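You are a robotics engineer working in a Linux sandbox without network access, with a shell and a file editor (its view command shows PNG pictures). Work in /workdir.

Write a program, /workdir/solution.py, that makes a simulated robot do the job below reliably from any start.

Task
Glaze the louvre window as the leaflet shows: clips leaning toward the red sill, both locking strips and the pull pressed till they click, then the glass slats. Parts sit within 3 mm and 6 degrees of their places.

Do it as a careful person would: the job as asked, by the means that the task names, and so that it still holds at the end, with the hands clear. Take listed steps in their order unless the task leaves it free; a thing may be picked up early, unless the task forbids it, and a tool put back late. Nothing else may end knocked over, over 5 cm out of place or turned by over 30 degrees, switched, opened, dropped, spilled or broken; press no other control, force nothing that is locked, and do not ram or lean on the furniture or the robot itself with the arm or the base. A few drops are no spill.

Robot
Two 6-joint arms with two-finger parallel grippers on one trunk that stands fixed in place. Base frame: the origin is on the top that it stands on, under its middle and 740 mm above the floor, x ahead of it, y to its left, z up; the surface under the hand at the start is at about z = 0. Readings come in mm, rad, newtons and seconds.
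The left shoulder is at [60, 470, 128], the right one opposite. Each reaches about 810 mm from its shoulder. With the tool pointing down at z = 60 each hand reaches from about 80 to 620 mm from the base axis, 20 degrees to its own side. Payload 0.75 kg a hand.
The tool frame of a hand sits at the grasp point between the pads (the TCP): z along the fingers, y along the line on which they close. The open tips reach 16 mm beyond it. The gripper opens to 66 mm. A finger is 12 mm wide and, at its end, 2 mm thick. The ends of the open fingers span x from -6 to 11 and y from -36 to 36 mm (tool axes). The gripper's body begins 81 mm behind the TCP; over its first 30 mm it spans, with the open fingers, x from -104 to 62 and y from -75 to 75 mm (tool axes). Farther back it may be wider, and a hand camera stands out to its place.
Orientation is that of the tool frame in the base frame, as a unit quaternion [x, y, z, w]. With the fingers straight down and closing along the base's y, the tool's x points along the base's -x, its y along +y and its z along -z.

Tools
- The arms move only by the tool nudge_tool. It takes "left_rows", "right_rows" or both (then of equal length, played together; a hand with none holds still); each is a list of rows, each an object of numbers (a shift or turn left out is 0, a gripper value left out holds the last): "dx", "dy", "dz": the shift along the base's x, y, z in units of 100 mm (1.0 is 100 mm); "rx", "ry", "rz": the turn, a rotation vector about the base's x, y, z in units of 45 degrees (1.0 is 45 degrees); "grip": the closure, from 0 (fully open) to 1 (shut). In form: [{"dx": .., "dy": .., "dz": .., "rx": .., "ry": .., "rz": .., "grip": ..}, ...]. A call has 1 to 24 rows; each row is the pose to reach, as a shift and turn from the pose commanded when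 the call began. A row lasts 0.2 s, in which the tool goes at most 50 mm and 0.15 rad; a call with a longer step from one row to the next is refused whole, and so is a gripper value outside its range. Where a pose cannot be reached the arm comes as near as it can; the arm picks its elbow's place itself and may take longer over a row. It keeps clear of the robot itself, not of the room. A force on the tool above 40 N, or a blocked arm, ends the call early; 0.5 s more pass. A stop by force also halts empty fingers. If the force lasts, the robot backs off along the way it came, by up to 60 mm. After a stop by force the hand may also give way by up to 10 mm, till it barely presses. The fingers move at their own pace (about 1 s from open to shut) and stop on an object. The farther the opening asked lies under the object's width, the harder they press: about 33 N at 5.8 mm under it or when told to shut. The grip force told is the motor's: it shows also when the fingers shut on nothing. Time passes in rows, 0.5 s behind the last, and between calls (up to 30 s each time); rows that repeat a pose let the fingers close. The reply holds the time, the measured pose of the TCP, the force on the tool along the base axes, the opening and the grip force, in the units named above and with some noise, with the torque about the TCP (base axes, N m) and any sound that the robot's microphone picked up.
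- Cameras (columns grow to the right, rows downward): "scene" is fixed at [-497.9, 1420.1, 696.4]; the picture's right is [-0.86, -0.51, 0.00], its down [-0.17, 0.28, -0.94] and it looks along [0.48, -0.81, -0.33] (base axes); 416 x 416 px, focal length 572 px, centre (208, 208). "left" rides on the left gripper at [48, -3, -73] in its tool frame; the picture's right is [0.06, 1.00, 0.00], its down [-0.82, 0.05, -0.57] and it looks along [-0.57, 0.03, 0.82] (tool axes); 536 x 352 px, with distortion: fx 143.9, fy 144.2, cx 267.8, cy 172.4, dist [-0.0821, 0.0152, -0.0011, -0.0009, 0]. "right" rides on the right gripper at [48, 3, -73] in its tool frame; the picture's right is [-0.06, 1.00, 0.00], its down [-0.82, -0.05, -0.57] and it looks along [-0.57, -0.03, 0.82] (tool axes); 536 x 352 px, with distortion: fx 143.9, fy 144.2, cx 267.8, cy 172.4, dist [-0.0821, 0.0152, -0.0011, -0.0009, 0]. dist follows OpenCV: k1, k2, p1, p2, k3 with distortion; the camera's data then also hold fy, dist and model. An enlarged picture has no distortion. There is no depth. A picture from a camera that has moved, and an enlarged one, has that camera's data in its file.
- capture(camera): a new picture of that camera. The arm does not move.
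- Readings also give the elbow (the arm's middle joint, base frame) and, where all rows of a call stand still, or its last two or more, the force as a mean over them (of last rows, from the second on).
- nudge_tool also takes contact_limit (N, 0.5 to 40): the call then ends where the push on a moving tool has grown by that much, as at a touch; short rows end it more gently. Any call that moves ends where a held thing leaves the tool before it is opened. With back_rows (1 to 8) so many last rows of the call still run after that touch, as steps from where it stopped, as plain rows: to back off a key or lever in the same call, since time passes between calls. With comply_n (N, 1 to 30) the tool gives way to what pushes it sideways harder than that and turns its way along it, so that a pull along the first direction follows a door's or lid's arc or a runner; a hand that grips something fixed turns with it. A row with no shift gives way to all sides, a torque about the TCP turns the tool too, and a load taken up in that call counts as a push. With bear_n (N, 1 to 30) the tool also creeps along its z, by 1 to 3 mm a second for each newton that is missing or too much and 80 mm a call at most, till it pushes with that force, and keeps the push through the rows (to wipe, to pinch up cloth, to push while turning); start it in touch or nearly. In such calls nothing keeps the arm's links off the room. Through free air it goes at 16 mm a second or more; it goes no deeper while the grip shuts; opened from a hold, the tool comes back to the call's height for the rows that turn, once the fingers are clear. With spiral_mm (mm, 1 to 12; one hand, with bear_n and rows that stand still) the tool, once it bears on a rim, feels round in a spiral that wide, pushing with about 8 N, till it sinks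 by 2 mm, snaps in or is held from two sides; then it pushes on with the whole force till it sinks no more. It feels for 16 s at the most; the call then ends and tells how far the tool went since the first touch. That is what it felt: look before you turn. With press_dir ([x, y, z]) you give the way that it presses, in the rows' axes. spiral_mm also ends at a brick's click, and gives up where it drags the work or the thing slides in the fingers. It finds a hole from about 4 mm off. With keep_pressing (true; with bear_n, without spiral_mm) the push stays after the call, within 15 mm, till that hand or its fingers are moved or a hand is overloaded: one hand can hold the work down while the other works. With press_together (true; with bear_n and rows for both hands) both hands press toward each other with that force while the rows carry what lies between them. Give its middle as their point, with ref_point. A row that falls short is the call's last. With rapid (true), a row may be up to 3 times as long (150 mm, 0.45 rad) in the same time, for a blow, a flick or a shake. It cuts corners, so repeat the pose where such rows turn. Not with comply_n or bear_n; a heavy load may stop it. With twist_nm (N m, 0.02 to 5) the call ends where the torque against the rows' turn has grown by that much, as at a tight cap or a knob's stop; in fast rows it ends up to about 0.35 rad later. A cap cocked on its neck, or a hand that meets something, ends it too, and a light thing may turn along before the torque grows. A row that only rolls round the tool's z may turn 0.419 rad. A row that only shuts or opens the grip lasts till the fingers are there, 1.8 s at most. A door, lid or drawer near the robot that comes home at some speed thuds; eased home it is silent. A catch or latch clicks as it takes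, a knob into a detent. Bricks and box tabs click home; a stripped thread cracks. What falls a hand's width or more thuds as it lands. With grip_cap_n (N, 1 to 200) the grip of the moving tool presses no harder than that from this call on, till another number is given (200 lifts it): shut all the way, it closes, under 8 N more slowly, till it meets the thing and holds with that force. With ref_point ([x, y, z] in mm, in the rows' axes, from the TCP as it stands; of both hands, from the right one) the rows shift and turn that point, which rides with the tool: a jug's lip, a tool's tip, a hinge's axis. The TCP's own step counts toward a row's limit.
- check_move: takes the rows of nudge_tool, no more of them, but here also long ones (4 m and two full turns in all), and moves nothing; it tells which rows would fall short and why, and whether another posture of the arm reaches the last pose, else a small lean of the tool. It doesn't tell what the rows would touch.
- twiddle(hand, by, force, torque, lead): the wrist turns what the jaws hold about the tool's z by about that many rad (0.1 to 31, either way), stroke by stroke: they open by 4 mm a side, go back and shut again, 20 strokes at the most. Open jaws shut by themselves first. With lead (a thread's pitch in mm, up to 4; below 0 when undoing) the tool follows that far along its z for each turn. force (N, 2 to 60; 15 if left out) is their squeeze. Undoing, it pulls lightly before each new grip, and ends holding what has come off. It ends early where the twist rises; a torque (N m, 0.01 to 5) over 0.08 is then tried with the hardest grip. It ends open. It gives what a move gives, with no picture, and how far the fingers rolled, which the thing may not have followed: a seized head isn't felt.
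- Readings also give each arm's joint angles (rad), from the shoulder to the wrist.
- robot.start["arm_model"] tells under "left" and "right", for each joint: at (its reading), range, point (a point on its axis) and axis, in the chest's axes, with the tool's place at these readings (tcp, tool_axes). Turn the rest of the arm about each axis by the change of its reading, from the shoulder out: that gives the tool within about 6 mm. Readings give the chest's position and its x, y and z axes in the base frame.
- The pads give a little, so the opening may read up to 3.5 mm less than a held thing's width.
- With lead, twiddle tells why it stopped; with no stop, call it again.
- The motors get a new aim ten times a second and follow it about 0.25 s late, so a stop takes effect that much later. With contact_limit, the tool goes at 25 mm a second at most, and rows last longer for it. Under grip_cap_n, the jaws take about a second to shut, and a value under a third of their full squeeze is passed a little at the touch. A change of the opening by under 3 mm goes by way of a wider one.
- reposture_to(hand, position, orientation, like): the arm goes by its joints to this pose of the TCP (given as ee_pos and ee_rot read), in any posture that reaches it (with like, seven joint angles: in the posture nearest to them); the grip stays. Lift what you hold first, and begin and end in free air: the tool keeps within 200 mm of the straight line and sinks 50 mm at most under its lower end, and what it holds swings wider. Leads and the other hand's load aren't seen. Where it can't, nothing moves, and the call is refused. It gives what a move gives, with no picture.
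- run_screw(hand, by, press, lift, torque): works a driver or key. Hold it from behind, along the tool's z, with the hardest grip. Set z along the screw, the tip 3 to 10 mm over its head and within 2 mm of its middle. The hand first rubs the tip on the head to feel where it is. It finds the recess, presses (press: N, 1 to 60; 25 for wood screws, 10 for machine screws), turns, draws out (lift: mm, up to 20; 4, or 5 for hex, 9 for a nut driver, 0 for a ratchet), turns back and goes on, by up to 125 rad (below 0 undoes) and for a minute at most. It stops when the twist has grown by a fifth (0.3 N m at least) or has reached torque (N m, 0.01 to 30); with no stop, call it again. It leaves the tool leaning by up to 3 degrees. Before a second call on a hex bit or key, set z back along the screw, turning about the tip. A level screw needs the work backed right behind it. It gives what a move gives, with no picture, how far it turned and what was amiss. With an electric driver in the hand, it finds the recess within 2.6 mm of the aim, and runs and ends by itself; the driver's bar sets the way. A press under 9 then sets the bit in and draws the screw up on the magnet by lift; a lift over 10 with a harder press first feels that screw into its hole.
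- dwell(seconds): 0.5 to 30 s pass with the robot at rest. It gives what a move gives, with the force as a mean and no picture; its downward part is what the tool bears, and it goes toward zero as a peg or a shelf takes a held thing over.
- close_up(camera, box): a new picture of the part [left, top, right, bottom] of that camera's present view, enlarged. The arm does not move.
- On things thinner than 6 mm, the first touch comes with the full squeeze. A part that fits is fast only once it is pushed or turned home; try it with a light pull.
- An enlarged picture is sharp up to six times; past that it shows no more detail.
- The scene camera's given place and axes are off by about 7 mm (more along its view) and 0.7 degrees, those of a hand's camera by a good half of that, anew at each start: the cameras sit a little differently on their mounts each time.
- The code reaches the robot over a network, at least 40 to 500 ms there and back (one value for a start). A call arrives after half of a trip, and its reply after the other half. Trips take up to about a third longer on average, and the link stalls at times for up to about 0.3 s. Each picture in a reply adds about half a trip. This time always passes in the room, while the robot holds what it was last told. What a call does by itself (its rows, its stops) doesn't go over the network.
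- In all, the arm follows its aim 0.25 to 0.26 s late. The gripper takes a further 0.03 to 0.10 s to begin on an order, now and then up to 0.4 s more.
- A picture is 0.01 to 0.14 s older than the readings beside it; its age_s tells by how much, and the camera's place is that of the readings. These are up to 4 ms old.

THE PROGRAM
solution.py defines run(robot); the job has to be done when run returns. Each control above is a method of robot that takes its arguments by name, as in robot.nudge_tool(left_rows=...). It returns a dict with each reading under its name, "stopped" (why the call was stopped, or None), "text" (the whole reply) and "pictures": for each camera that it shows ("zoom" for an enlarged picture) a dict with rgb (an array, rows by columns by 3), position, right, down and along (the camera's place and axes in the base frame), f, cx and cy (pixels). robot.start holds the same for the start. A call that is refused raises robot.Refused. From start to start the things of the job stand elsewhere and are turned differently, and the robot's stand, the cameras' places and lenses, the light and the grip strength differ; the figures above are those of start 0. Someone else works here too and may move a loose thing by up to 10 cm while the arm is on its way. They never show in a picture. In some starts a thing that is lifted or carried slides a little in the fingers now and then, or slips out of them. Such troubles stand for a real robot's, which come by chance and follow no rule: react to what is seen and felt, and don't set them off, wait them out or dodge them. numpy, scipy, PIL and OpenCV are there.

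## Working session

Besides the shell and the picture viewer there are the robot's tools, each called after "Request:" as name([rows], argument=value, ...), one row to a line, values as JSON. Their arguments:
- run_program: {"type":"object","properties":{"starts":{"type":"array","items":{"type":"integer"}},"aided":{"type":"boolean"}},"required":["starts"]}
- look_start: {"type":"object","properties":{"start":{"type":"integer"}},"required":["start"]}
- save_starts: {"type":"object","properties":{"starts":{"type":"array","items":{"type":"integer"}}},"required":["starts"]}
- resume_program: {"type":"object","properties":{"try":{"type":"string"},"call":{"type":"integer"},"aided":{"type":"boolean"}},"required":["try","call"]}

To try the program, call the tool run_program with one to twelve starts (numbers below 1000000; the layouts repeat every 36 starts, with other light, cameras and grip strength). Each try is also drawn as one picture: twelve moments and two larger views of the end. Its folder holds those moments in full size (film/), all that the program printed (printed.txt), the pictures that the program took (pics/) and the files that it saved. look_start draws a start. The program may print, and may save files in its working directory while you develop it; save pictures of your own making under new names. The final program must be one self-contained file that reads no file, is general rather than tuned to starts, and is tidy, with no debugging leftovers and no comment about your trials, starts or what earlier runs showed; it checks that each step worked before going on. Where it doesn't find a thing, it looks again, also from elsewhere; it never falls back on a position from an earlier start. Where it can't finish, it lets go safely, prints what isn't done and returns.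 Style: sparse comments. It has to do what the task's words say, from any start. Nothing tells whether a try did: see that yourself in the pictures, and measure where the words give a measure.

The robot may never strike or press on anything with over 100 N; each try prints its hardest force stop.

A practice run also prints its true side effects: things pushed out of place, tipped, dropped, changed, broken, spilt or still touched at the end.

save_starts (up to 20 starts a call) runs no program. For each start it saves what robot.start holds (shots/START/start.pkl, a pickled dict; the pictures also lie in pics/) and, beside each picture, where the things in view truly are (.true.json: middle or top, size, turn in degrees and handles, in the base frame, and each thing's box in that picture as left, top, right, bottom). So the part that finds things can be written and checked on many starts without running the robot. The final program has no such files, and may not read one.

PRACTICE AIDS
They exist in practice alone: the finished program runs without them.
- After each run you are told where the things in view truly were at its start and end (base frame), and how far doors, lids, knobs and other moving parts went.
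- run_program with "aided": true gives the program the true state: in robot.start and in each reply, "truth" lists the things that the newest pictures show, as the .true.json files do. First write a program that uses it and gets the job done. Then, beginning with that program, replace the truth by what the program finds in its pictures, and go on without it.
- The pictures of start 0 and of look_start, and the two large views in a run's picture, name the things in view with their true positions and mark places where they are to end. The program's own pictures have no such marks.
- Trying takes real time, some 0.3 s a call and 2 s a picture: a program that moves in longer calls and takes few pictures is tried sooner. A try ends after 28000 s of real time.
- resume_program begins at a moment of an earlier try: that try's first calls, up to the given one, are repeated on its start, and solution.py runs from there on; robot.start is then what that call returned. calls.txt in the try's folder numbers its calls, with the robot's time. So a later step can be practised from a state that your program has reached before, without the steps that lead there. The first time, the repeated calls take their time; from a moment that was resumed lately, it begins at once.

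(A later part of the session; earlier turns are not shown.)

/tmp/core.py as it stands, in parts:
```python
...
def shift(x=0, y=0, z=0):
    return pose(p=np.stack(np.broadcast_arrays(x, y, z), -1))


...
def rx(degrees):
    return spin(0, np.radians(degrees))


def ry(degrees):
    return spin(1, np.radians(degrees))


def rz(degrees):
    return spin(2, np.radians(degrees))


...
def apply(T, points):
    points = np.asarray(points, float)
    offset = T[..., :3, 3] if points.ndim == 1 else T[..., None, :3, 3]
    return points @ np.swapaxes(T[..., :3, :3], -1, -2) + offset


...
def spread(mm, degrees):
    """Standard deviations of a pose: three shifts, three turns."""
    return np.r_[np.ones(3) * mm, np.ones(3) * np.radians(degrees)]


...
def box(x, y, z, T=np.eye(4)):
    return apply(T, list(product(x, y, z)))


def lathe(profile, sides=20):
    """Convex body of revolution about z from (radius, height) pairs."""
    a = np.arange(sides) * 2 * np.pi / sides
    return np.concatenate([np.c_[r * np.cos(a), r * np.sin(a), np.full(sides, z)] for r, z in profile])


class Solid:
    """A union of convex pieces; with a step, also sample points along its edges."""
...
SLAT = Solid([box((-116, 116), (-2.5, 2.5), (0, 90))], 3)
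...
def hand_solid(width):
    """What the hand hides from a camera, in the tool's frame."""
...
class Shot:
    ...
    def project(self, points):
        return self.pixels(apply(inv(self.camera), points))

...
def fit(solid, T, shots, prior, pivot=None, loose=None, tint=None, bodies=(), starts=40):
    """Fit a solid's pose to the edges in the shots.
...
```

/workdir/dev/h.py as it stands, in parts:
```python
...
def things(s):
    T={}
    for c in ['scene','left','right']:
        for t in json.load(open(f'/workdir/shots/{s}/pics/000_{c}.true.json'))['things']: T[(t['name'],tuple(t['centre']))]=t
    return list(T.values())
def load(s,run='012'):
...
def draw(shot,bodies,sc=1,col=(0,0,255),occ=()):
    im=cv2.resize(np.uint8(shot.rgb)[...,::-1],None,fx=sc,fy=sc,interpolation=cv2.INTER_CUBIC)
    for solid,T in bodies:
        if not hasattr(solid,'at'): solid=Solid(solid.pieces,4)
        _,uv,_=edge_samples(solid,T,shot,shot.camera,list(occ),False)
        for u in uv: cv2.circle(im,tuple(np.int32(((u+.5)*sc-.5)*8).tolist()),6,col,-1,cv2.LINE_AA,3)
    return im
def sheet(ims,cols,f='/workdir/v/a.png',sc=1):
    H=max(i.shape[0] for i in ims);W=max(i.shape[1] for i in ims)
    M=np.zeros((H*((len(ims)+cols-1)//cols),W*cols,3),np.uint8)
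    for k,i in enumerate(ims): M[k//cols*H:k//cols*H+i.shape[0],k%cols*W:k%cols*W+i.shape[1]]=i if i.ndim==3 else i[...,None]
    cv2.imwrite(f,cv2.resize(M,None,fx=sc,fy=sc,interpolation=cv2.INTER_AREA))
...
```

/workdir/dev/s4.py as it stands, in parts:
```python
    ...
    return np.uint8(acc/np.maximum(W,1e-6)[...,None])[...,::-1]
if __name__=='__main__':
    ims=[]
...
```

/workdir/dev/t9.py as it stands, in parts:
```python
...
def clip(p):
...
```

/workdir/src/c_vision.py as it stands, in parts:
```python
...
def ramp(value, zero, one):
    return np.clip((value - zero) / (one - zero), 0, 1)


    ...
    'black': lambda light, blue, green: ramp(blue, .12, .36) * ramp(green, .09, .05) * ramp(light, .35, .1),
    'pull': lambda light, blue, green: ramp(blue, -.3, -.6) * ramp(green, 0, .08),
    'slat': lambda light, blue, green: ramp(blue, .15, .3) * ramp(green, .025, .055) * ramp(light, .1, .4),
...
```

View /workdir/v/a.png

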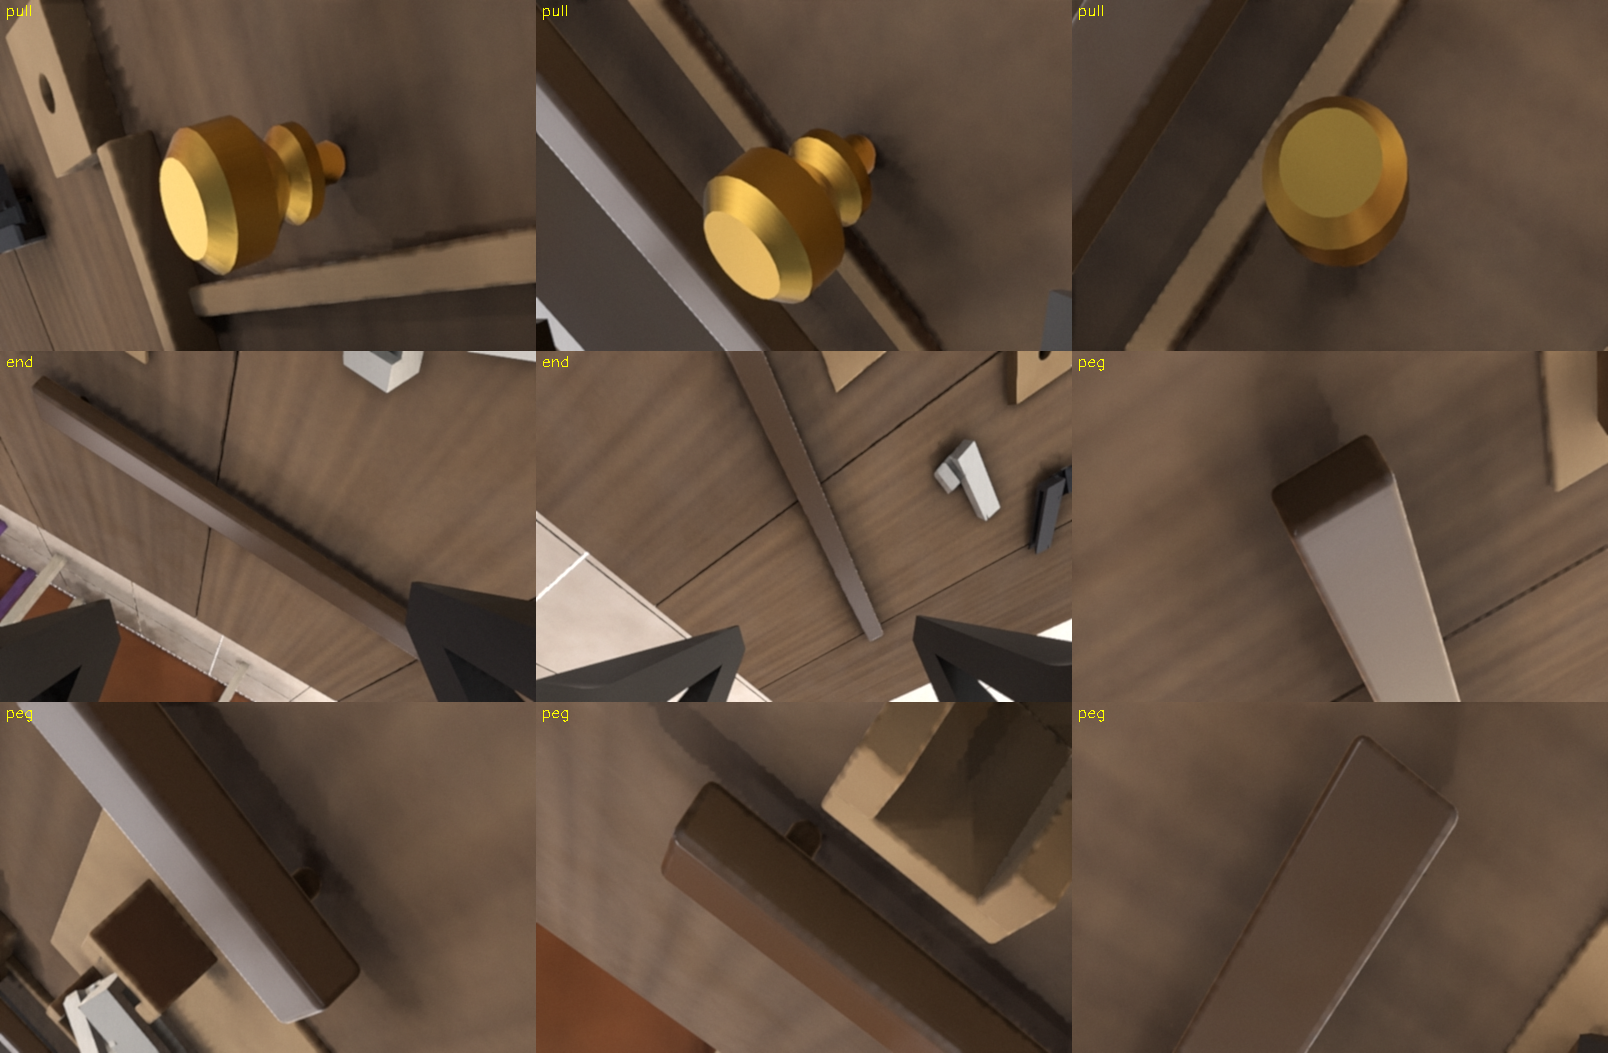

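View /workdir/v/b.png

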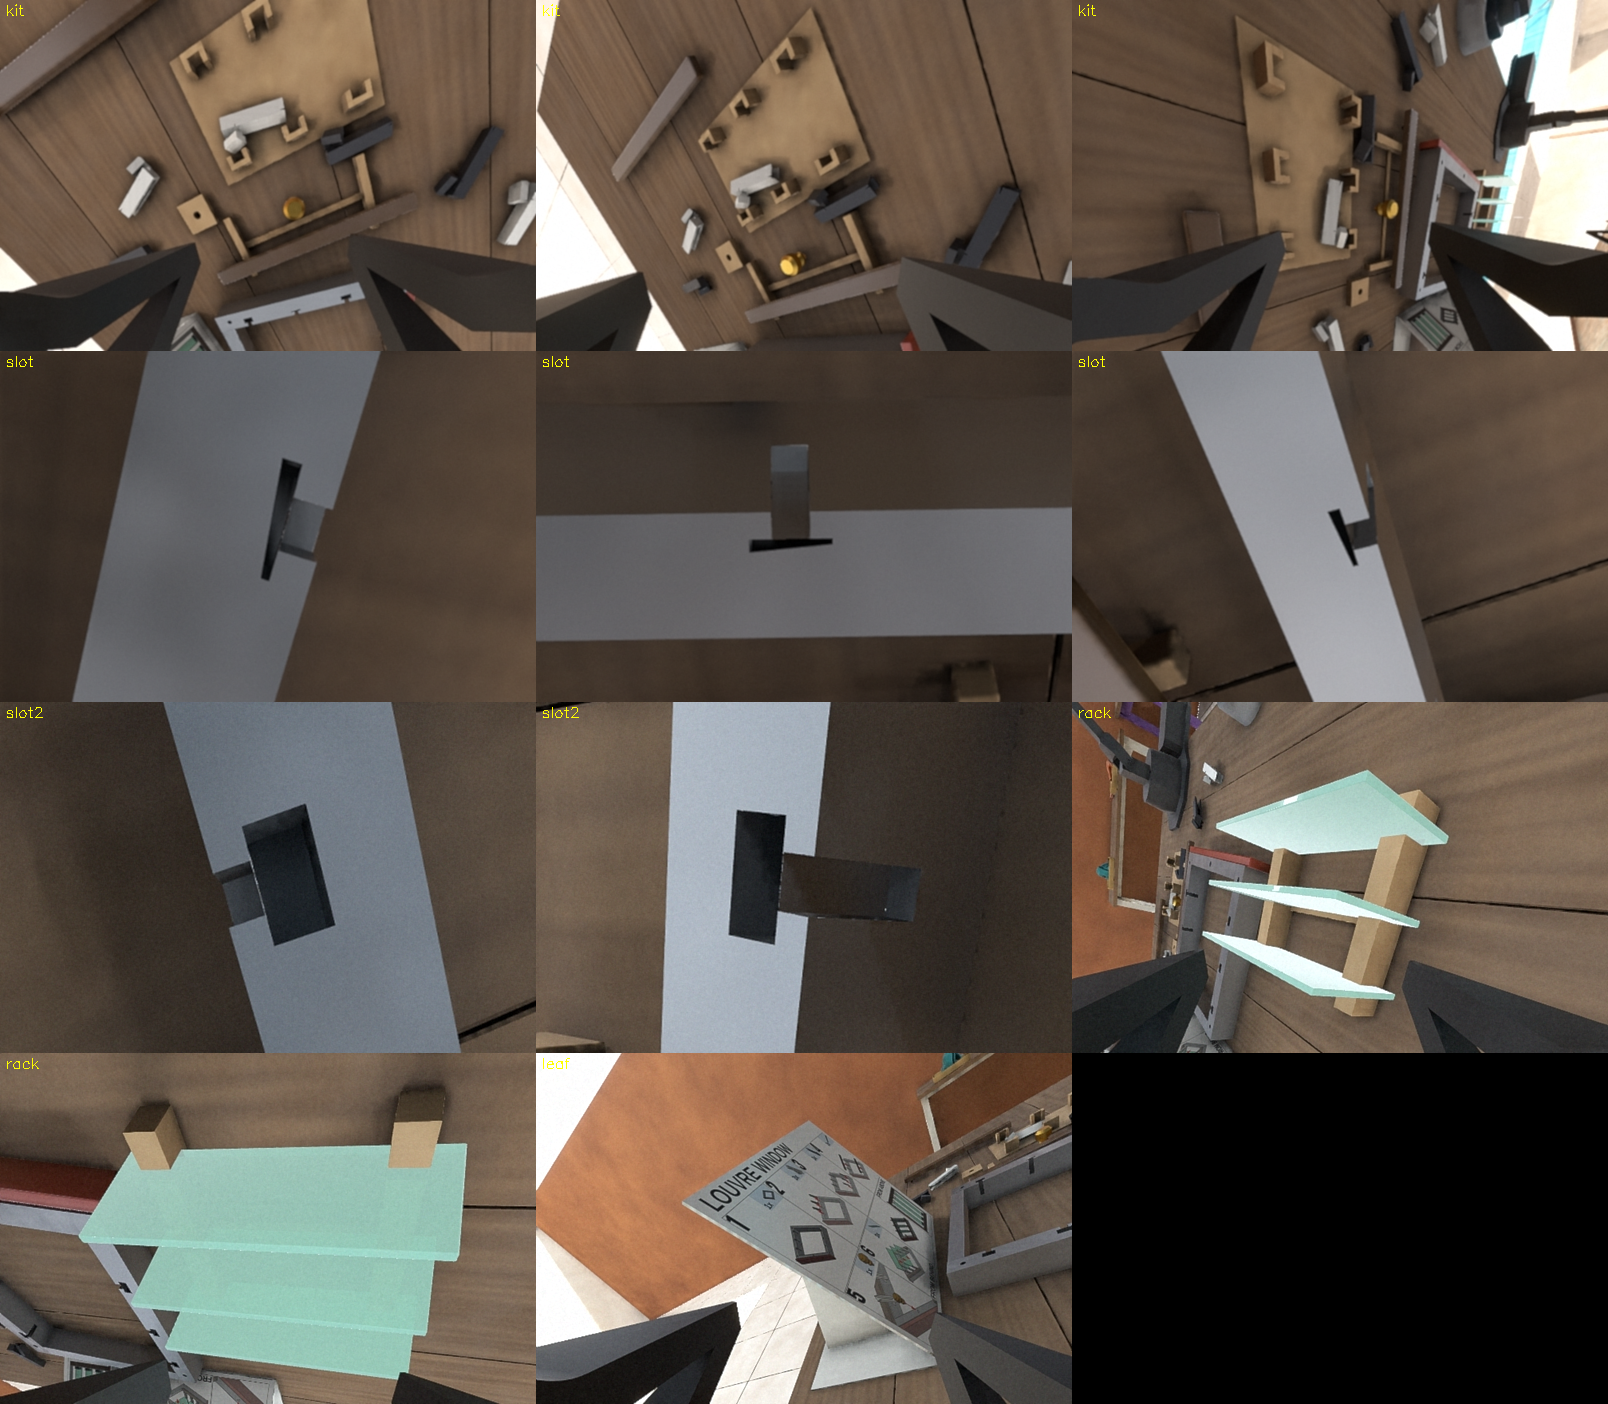

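```bash
cd /workdir && cat > dev/m1.py <<'E'
from h import *
ims=[]
for s in (15,19):
  out,frame=pickle.load(open(f'/workdir/runs/013_start{s}/log.pkl','rb'))
  for k in out:
    for v in out[k]:
        im=np.uint8(v[0])[...,::-1].copy(); cv2.putText(im,k,(5,15),0,.5,(0,255,255)); ims.append(im)
sheet(ims,3,'/workdir/v/a.png')
for t in things(0): print({k:v for k,v in t.items() if k not in('box',)})
E
cd dev && OMP_NUM_THREADS=1 python3 m1.py
```

```text
{'name': 'louvre window frame', 'centre': [398.0, 3.0, 20.0], 'size': [312.0, 292.0, 40.0], 'yaw': -96.0, 'tilt': 0, 'foot_top_z': [0.0, 40.0]}
{'name': 'slat clip', 'centre': [101.0, -136.0, 11.0], 'size': [29.0, 48.0, 70.0], 'yaw': 156.0, 'tilt': 66, 'foot_top_z': [-26.0, 47.0]}
{'name': 'slat clip', 'centre': [365.0, -355.0, 16.0], 'size': [29.0, 48.0, 70.0], 'yaw': -100.0, 'tilt': 64, 'foot_top_z': [-24.0, 57.0]}
{'name': 'slat clip', 'centre': [540.0, -361.0, 11.0], 'size': [29.0, 48.0, 70.0], 'yaw': 109.0, 'tilt': 66, 'foot_top_z': [-26.0, 47.0]}
{'name': 'slat clip', 'centre': [153.0, -221.0, 11.0], 'size': [29.0, 48.0, 70.0], 'yaw': -42.0, 'tilt': 66, 'foot_top_z': [-26.0, 47.0]}
{'name': 'slat clip', 'centre': [263.0, -300.0, 13.0], 'size': [29.0, 48.0, 70.0], 'yaw': -90.0, 'tilt': 64, 'foot_top_z': [-27.0, 54.0]}
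{'name': 'slat clip', 'centre': [610.0, -281.0, 11.0], 'size': [29.0, 48.0, 70.0], 'yaw': 90.0, 'tilt': 66, 'foot_top_z': [-26.0, 47.0]}
{'name': 'glass slat', 'centre': [255.0, 315.0, 51.0], 'size': [232.0, 5.0, 90.0], 'yaw': -90.0, 'tilt': 0, 'foot_top_z': [6.0, 96.0]}
{'name': 'glass slat', 'centre': [315.0, 315.0, 51.0], 'size': [232.0, 5.0, 90.0], 'yaw': -90.0, 'tilt': 0, 'foot_top_z': [6.0, 96.0]}
{'name': 'glass slat', 'centre': [375.0, 315.0, 51.0], 'size': [232.0, 5.0, 90.0], 'yaw': -90.0, 'tilt': 0, 'foot_top_z': [6.0, 96.0]}
{'name': 'locking strip', 'centre': [355.0, -208.0, 16.0], 'size': [21.0, 276.0, 20.0], 'yaw': -90.0, 'tilt': 0, 'foot_top_z': [6.0, 26.0]}
{'name': 'locking strip', 'centre': [503.0, -496.0, 10.0], 'size': [21.0, 276.0, 20.0], 'yaw': -92.0, 'tilt': 0, 'foot_top_z': [0.0, 20.0]}
{'name': 'brass pull', 'centre': [355.0, -257.0, 18.0], 'size': [26.0, 26.0, 35.0], 'yaw': 30.0, 'tilt': 0, 'foot_top_z': [0.0, 35.0]}
{'name': 'leaflet', 'centre': [671.0, 47.0, 133.0], 'size': [420.0, 193.0, 265.0], 'yaw': -90.0, 'tilt': 0, 'foot_top_z': [0.0, 265.0]}
```

View /workdir/v/a.png

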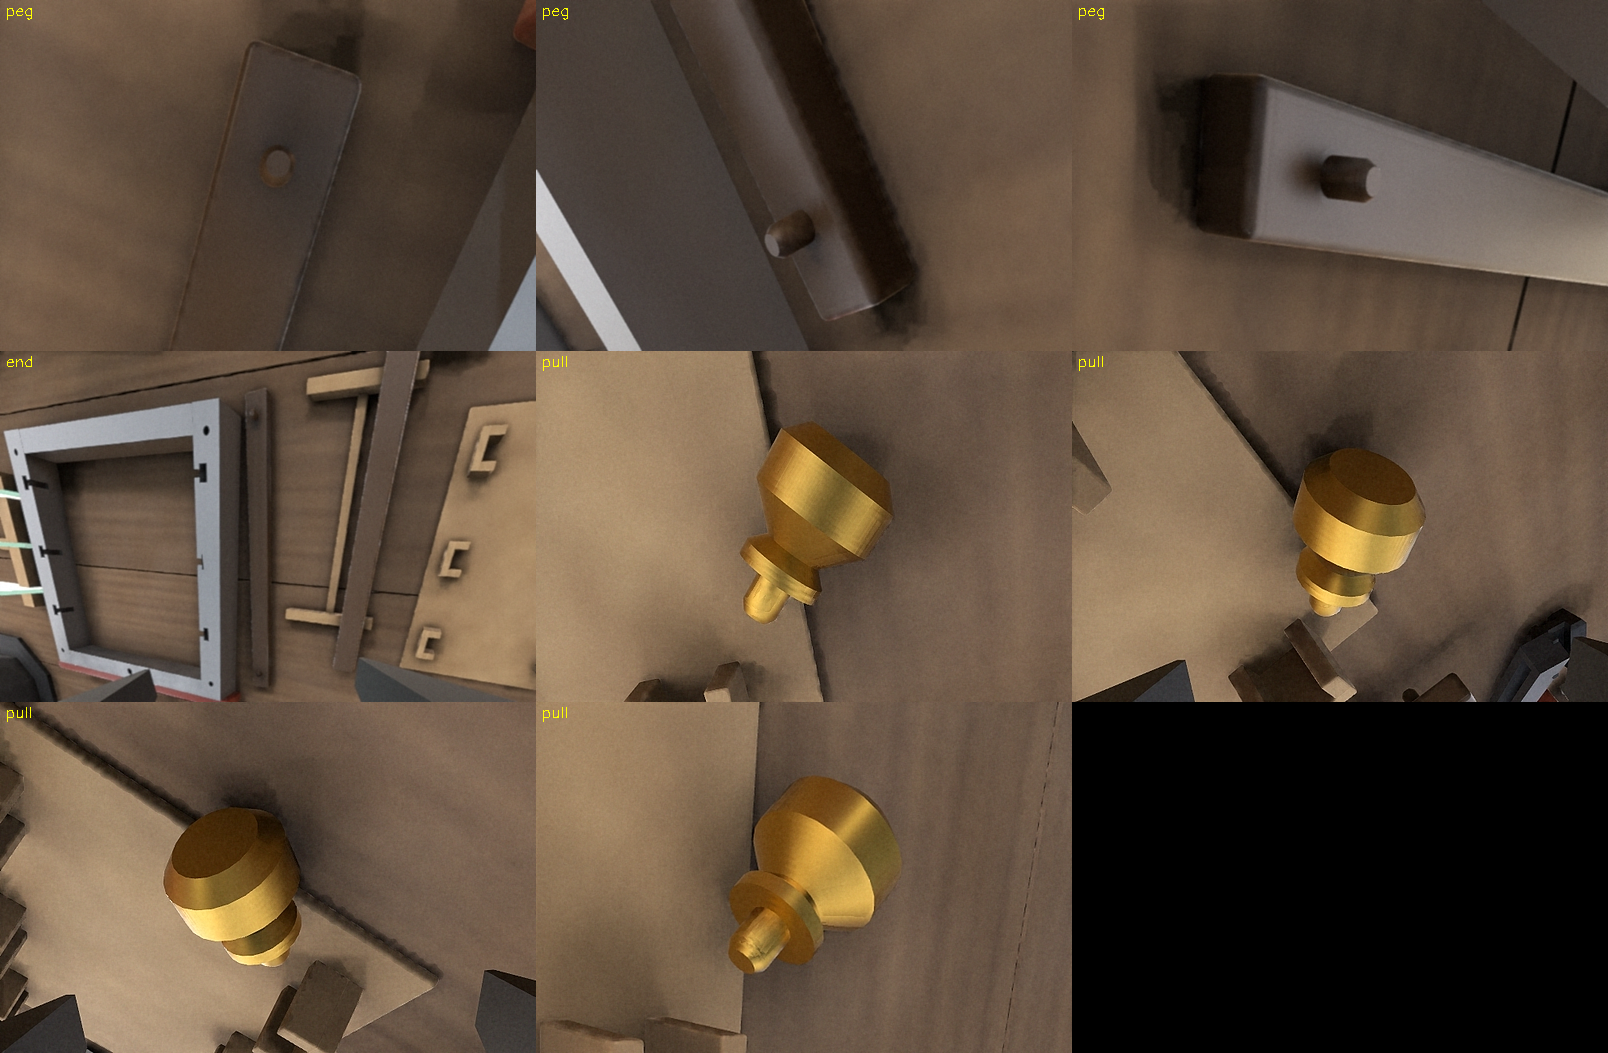

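```bash
cd /workdir && cat >> dev/h.py <<'E'
class Fake(Shot):
    def __init__(s,v):
        rgb,f,centre,camera,name,q,mount,table=v
        class A: pass
        s.arm=A(); s.arm.mount=mount; s.arm.table=table; s.arm.name=name
        s.rgb,s.f,s.centre,s.camera,s.q,s.width=rgb,f,centre,camera,q,66
        s.size=np.array(rgb.shape[1::-1]); s.cache={}
    def other_hand(s): return hand_solid(66),shift(z=-3000)
def meas(s):
    out,frame=pickle.load(open(f'/workdir/runs/013_start{s}/log.pkl','rb'))
    return {k:[Fake(v) for v in vs] for k,vs in out.items()},frame
E
cat > dev/m2.py <<'E'
from h import *
from scipy.optimize import minimize
o19,_=meas(19); o0,_=meas(0)
def pull(p):
    rp,ch,z1,rc,z2,rn,z3,z4,z5,rt=p
    return Solid([lathe(((rp-ch,0),(rp,ch),(rp,z1+1)),32),lathe(((rc,z1),(rc,z2),(rn,z3)),32),lathe(((rn,z3),(13,z4),(13,z5),(rt,35)),32)],1.)
p=[3.9,1.5,9,9,12,6,15,23,31,9]
S=pull(p)
ims=[]
for shots,T in ((o19['pull'],None),(o0['pull'],shift(355,-257,0))):
  for sh in shots:
    if T is None:
        best=max((fit(S,shift(222,-213,13)@rz(a)@ry(90)@shift(z=-17.5),[sh],spread(3,8),tint='pull') for a in range(0,360,30)),key=lambda r:r[1])
    else: best=fit(S,T,[sh],spread(4,2),tint='pull')
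    print(best[1],best[0][:3,2],apply(best[0],[0,0,17.5]))
    c=sh.project(apply(best[0],[[0,0,17.5]]))[0]
    im=draw(sh,[(S,best[0])],2); x,y=np.int32(c*2); ims.append(im[max(y-230,0):y+230,max(0,x-230):x+230])
sheet(ims,4)
E
cd dev && OMP_NUM_THREADS=1 python3 m2.py
```

```text
0.8516949152542372 [-0.72 -0.7  -0.01] [ 223.16 -212.56   13.02]
0.8492063492063492 [-0.72 -0.7  -0.01] [ 222.11 -211.12   14.11]
0.8040816326530612 [-0.72 -0.7  -0.  ] [ 226.64 -214.     15.32]
0.7262773722627737 [-0.72 -0.69 -0.01] [ 221.04 -213.25   14.59]
0.44981412639405205 [-0.06 -0.    1.  ] [ 356.04 -257.15   18.4 ]
0.26394052044609667 [ 0.01 -0.02  1.  ] [ 352.5  -254.58   16.12]
0.9216589861751152 [0.01 0.   1.  ] [ 352.94 -257.22   17.29]
```

View /workdir/v/a.png

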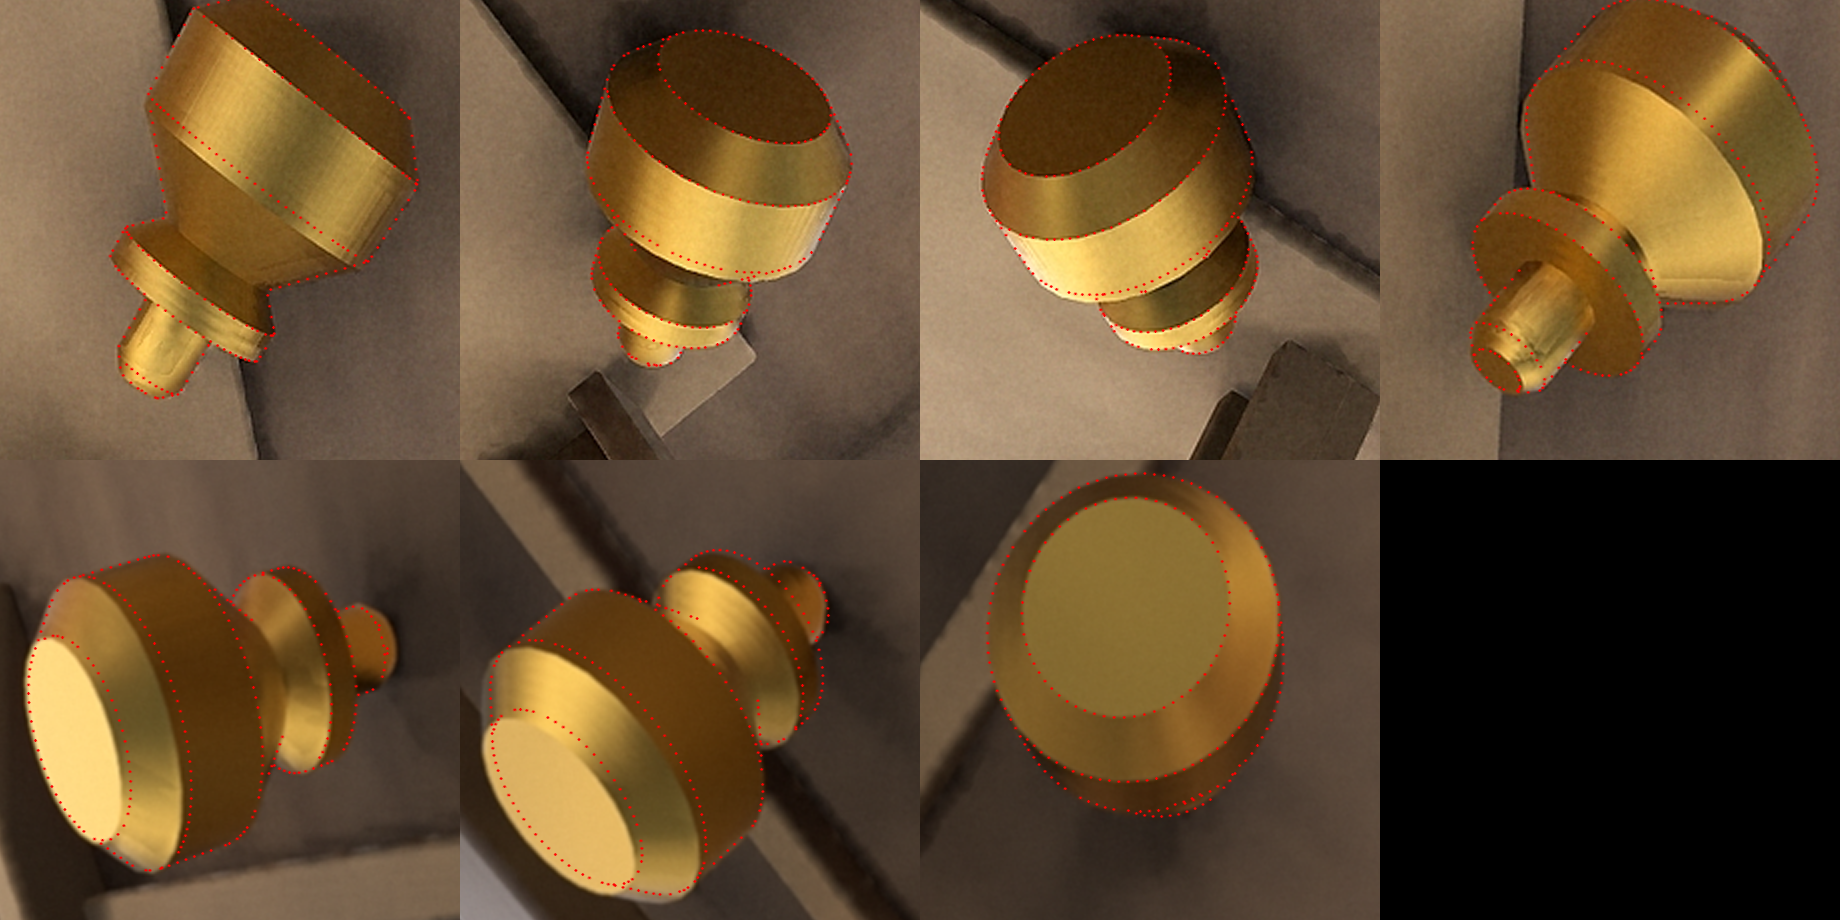

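```bash
cd /workdir && python3 - <<'E'
s=open('src/c_vision.py').read()
s=s.replace("ramp(blue, -.3, -.6) * ramp(green, 0, .08)","ramp(green - .3 * blue, .13, .22) * ramp(blue, 0, -.15)")
open('src/c_vision.py','w').write(s)
E
cat > dev/m2.py <<'E'
from h import *
o15,_=meas(15); o0,_=meas(0)
print([t for t in things(15) if 'strip' in t['name']])
def strip(w=10.5,h=12,r=3):
    return Solid([box((-w,w),(-138,138),(0,h))]+[lathe(((r-1,-8),(r,-6),(r,1)),16)+(0,y,0) for y in(-120,120)],1.)
S=strip()
ims=[]
for shots,T,e in ((o15['peg'],shift(311,-54,12)@rz(-85)@ry(180),(191,-64,12)),(o0['peg'],shift(503,-496,8)@rz(-92),(385,-492,10))):
  for sh in shots:
    best=fit(S,T,[sh],spread(4,2),pivot=shift(*e),starts=300)
    print(best[1],best[0][:3,2],apply(best[0],[0,0,0]))
    c=sh.project([e])[0]
    im=draw(sh,[(S,best[0])],2); x,y=np.int32(c*2); ims.append(im[max(y-230,0):y+230,max(0,x-230):x+230])
sheet(ims,4)
E
cd dev && OMP_NUM_THREADS=1 python3 m2.py
```

```text
[{'name': 'locking strip', 'centre': [311.0, -54.0, 10.0], 'size': [21.0, 276.0, 20.0], 'yaw': 95.0, 'tilt': 180, 'foot_top_z': [0.0, 20.0], 'box': [338, -33, 394, 147]}, {'name': 'locking strip', 'centre': [355.0, -162.0, 16.0], 'size': [21.0, 276.0, 20.0], 'yaw': -90.0, 'tilt': 0, 'foot_top_z': [6.0, 26.0], 'box': [290, -8, 315, 170]}]
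0.9403973509933775 [ 0.01  0.02 -1.  ] [305.97 -50.77  11.77]
0.7912621359223301 [ 0.01 -0.07 -1.  ] [305.87 -49.84  12.95]
0.8159722222222222 [ 0.01 -0.02 -1.  ] [308.97 -51.97  12.28]
0.8901098901098901 [-0.02 -0.    1.  ] [ 504.52 -494.99    8.02]
0.9411764705882353 [0.01 0.01 1.  ] [ 499.74 -484.16    3.27]
0.8798283261802575 [-0.   -0.03  1.  ] [ 500.65 -502.17    5.02]
0.9538461538461539 [-0.  0.  1.] [ 501.61 -494.6     4.  ]
```

View /workdir/v/a.png

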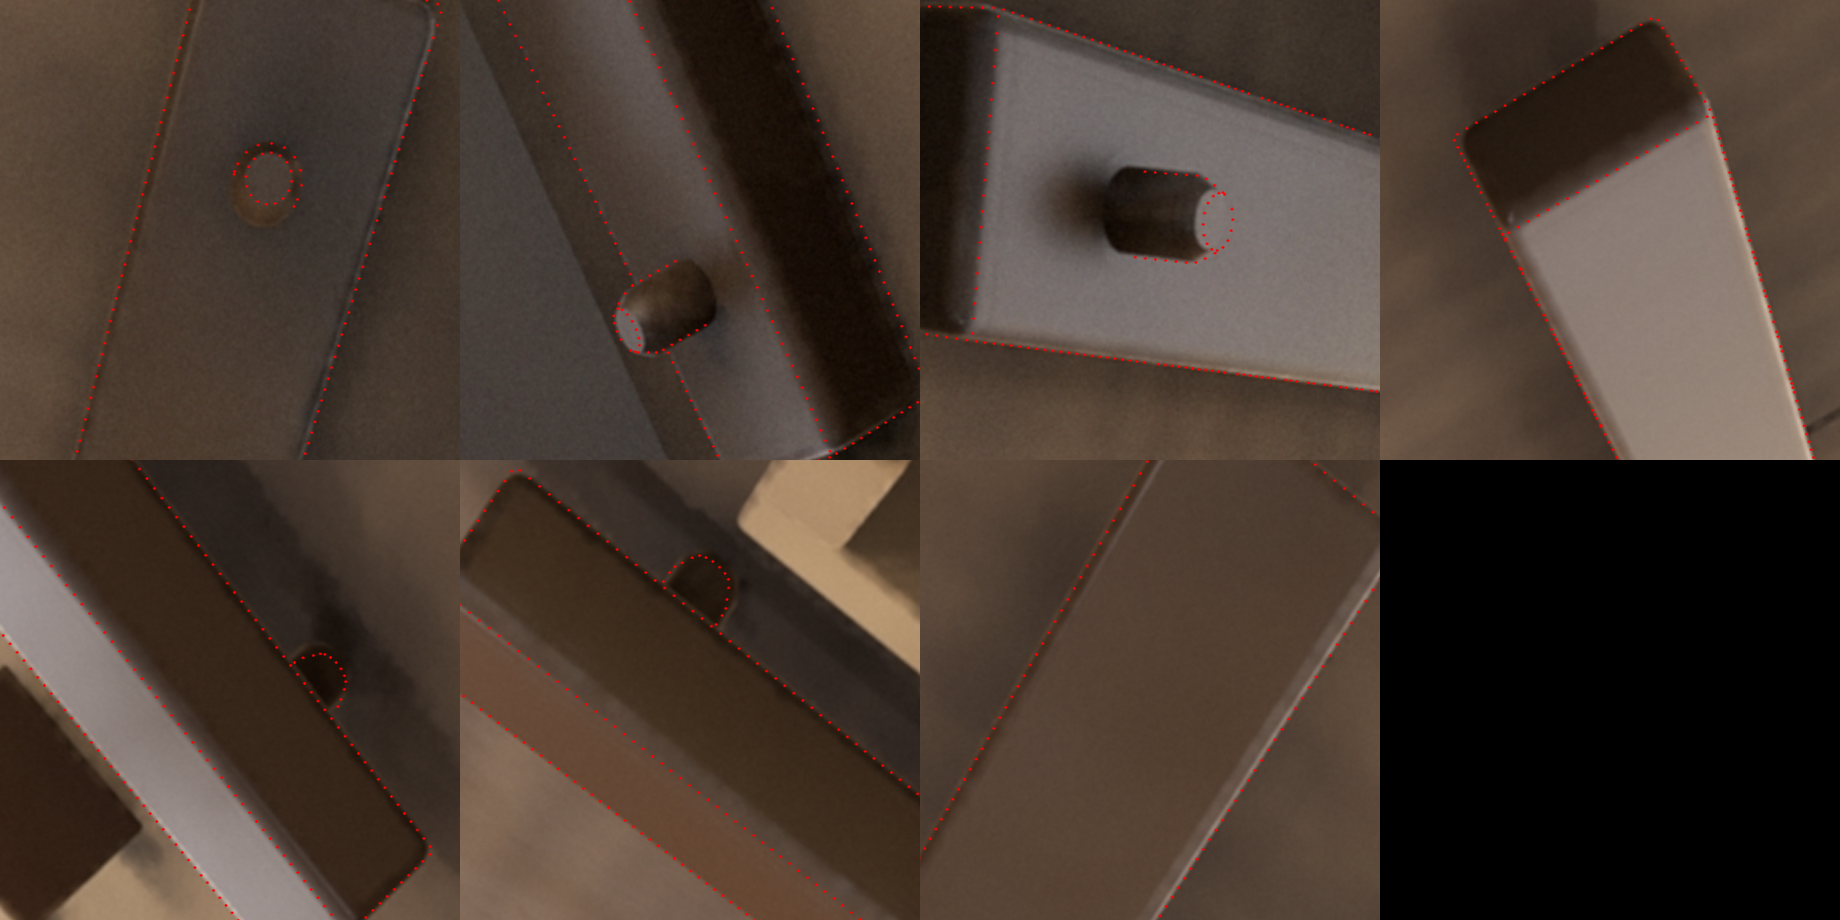

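```bash
cd /workdir && cat > dev/m3.py <<'E'
from h import *
o0,_=meas(0); o15,_=meas(15)
def ortho(sh,x,y,z,c=.5):
    X,Y=np.meshgrid(np.arange(*x,c),np.arange(*y,c)); P=np.dstack([X,Y,X*0+z])
    uv=sh.project(P.reshape(-1,3)).reshape(X.shape+(2,)).astype(np.float32)
    im=cv2.remap(np.uint8(np.clip(sh.rgb*1.3,0,255))[...,::-1],uv,None,cv2.INTER_CUBIC)
    for v in range(int(x[0]),int(x[1]),20):
        u=int((v-x[0])/c); im[::3,u]=(0,255,255); cv2.putText(im,str(v),(u+1,10),0,.33,(0,255,255))
    for v in range(int(y[0]),int(y[1]),20):
        u=int((v-y[0])/c); im[u,::3]=(0,255,255); cv2.putText(im,str(v),(1,u+10),0,.33,(0,255,255))
    return im
if __name__=='__main__':
    ims=[ortho(sh,(200,520),(-480,-180),z) for z in (2,18) for sh in o0['kit']]
    sheet(ims,3)
E
cd dev && OMP_NUM_THREADS=1 python3 m3.py
```

```text
(no output)
```

View /workdir/v/a.png

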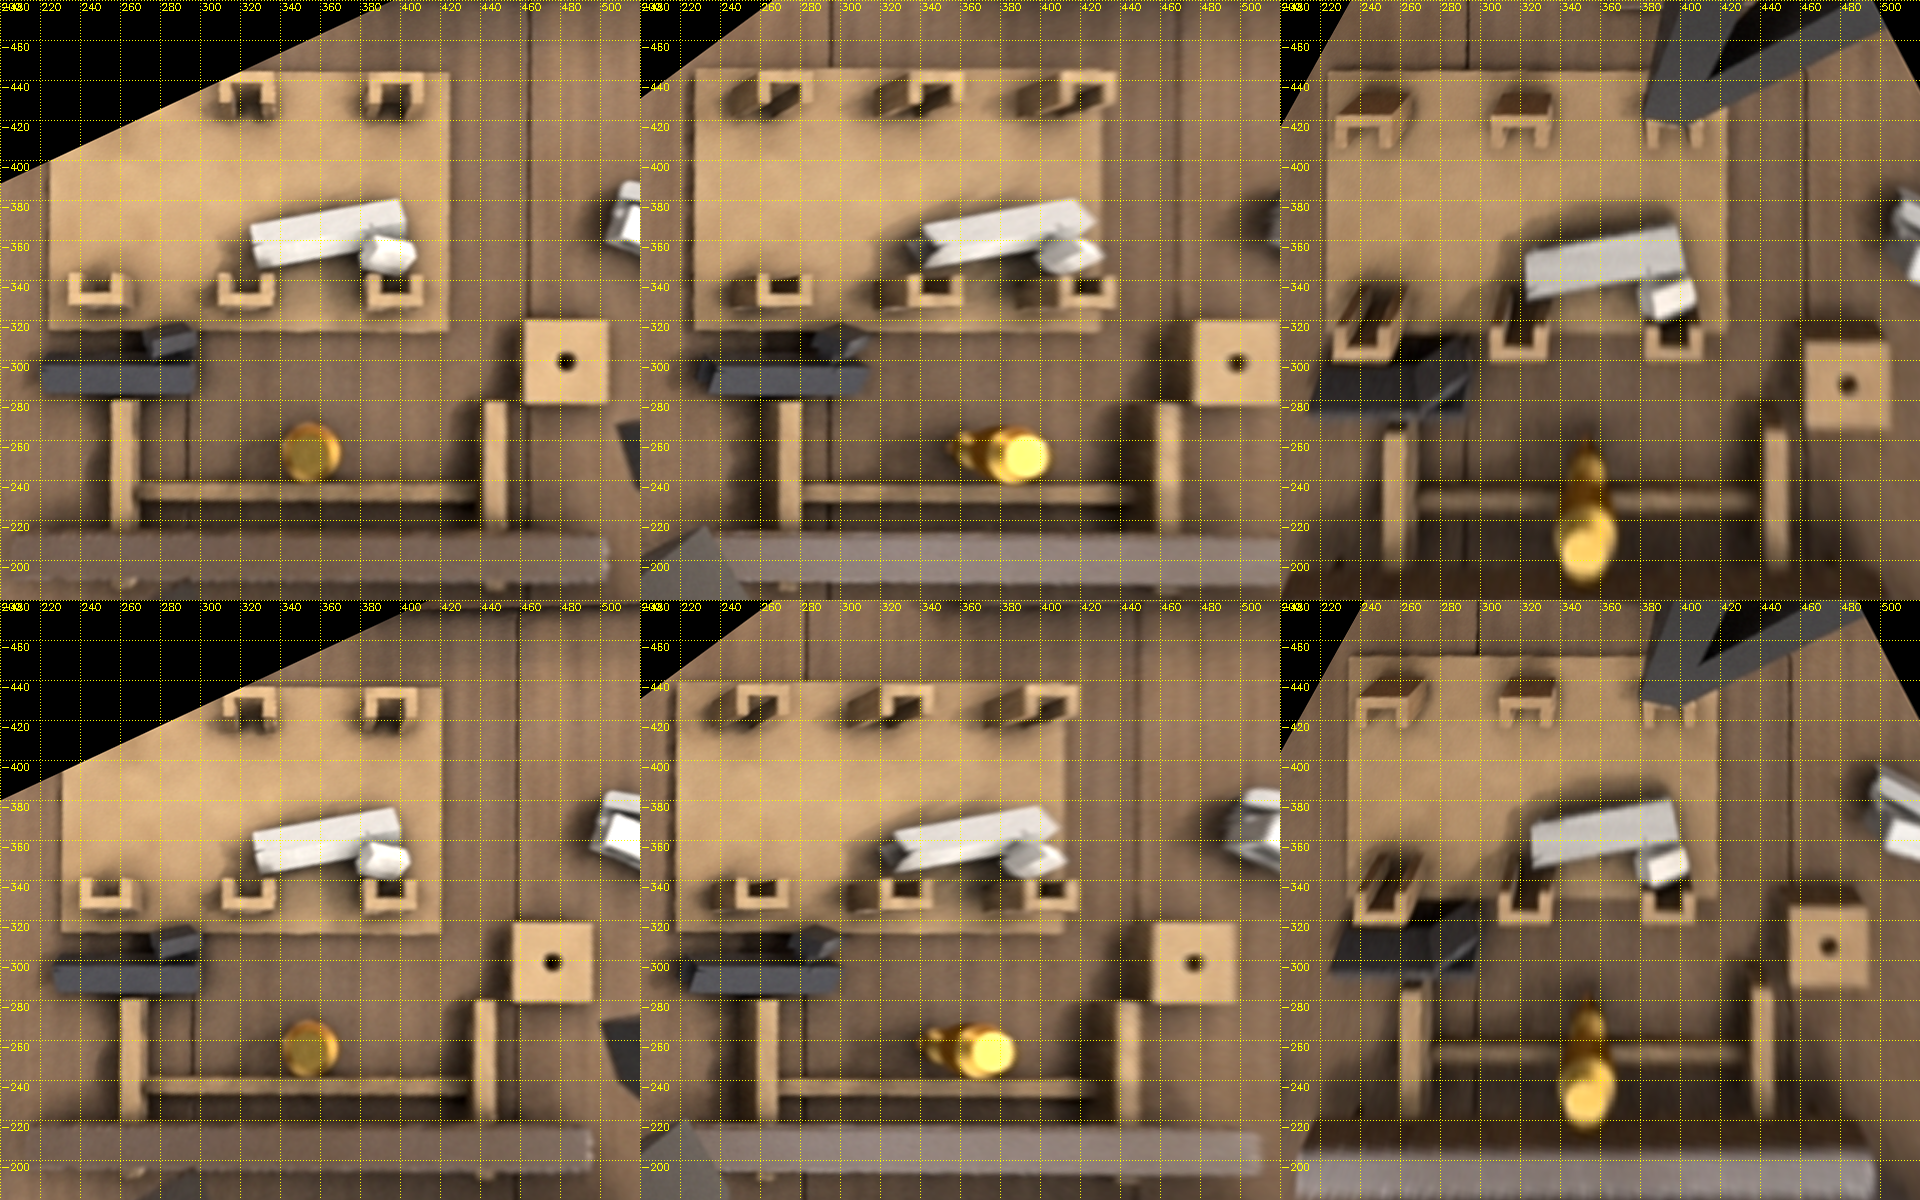

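```bash
cd /workdir && cat > dev/m4.py <<'E'
from h import *
o0,_=meas(0); o15,_=meas(15)
TRAY=Solid([box((-100,100),(-65,65),(0,4))]+[box((x-13,x+13),(s*39,s*55),(4,24)) for x in(-70,0,70) for s in(-1,1)],3)
RACK=Solid([box((s*85,s*95),(-45,45),(0,14)) for s in(-1,1)]+[box((-85,85),(-5,5),(0,4))],3)
HOLD=Solid([box((-20,20),(-20,20),(0,12))],3)
SR=Solid([box((s*70,s*90),(-85,85),(0,26)) for s in(-1,1)]+[box((-70,70),(-6,6),(0,5))],3)
LEAF=Solid([box((-210,210),(-2,2),(0,297),shift(0,-94,0)@rx(-27)),box((-126,126),(-96,96),(0,4))],6)
ims=[]
for sh in o0['kit']: ims.append(draw(sh,[(TRAY,shift(325,-380)),(RACK,shift(355,-235)),(HOLD,shift(480,-300))],1.2))
for sh in o0['rack']:
    Ts=[shift(x,315,6)@rz(-90) for x in(255,315,375)]
    three=Solid([SLAT.pieces[0]+(0,y,0) for y in(-60,0,60)],3)
    T,q,_=fit(three,Ts[1],[sh],spread(3,1),starts=200); print(q,T[:3,3])
    ims.append(draw(sh,[(SR,T@shift(z=-6)),(three,T)],1.2))
for sh in o0['leaf']: ims.append(draw(sh,[(LEAF,shift(671,47)@rz(-90))],1.2))
sheet(ims,3)
E
cd dev && OMP_NUM_THREADS=1 python3 m4.py
```

```text
0.8776978417266187 [312.39 315.94   7.35]
0.9539249146757679 [312.86 316.2    7.87]
```

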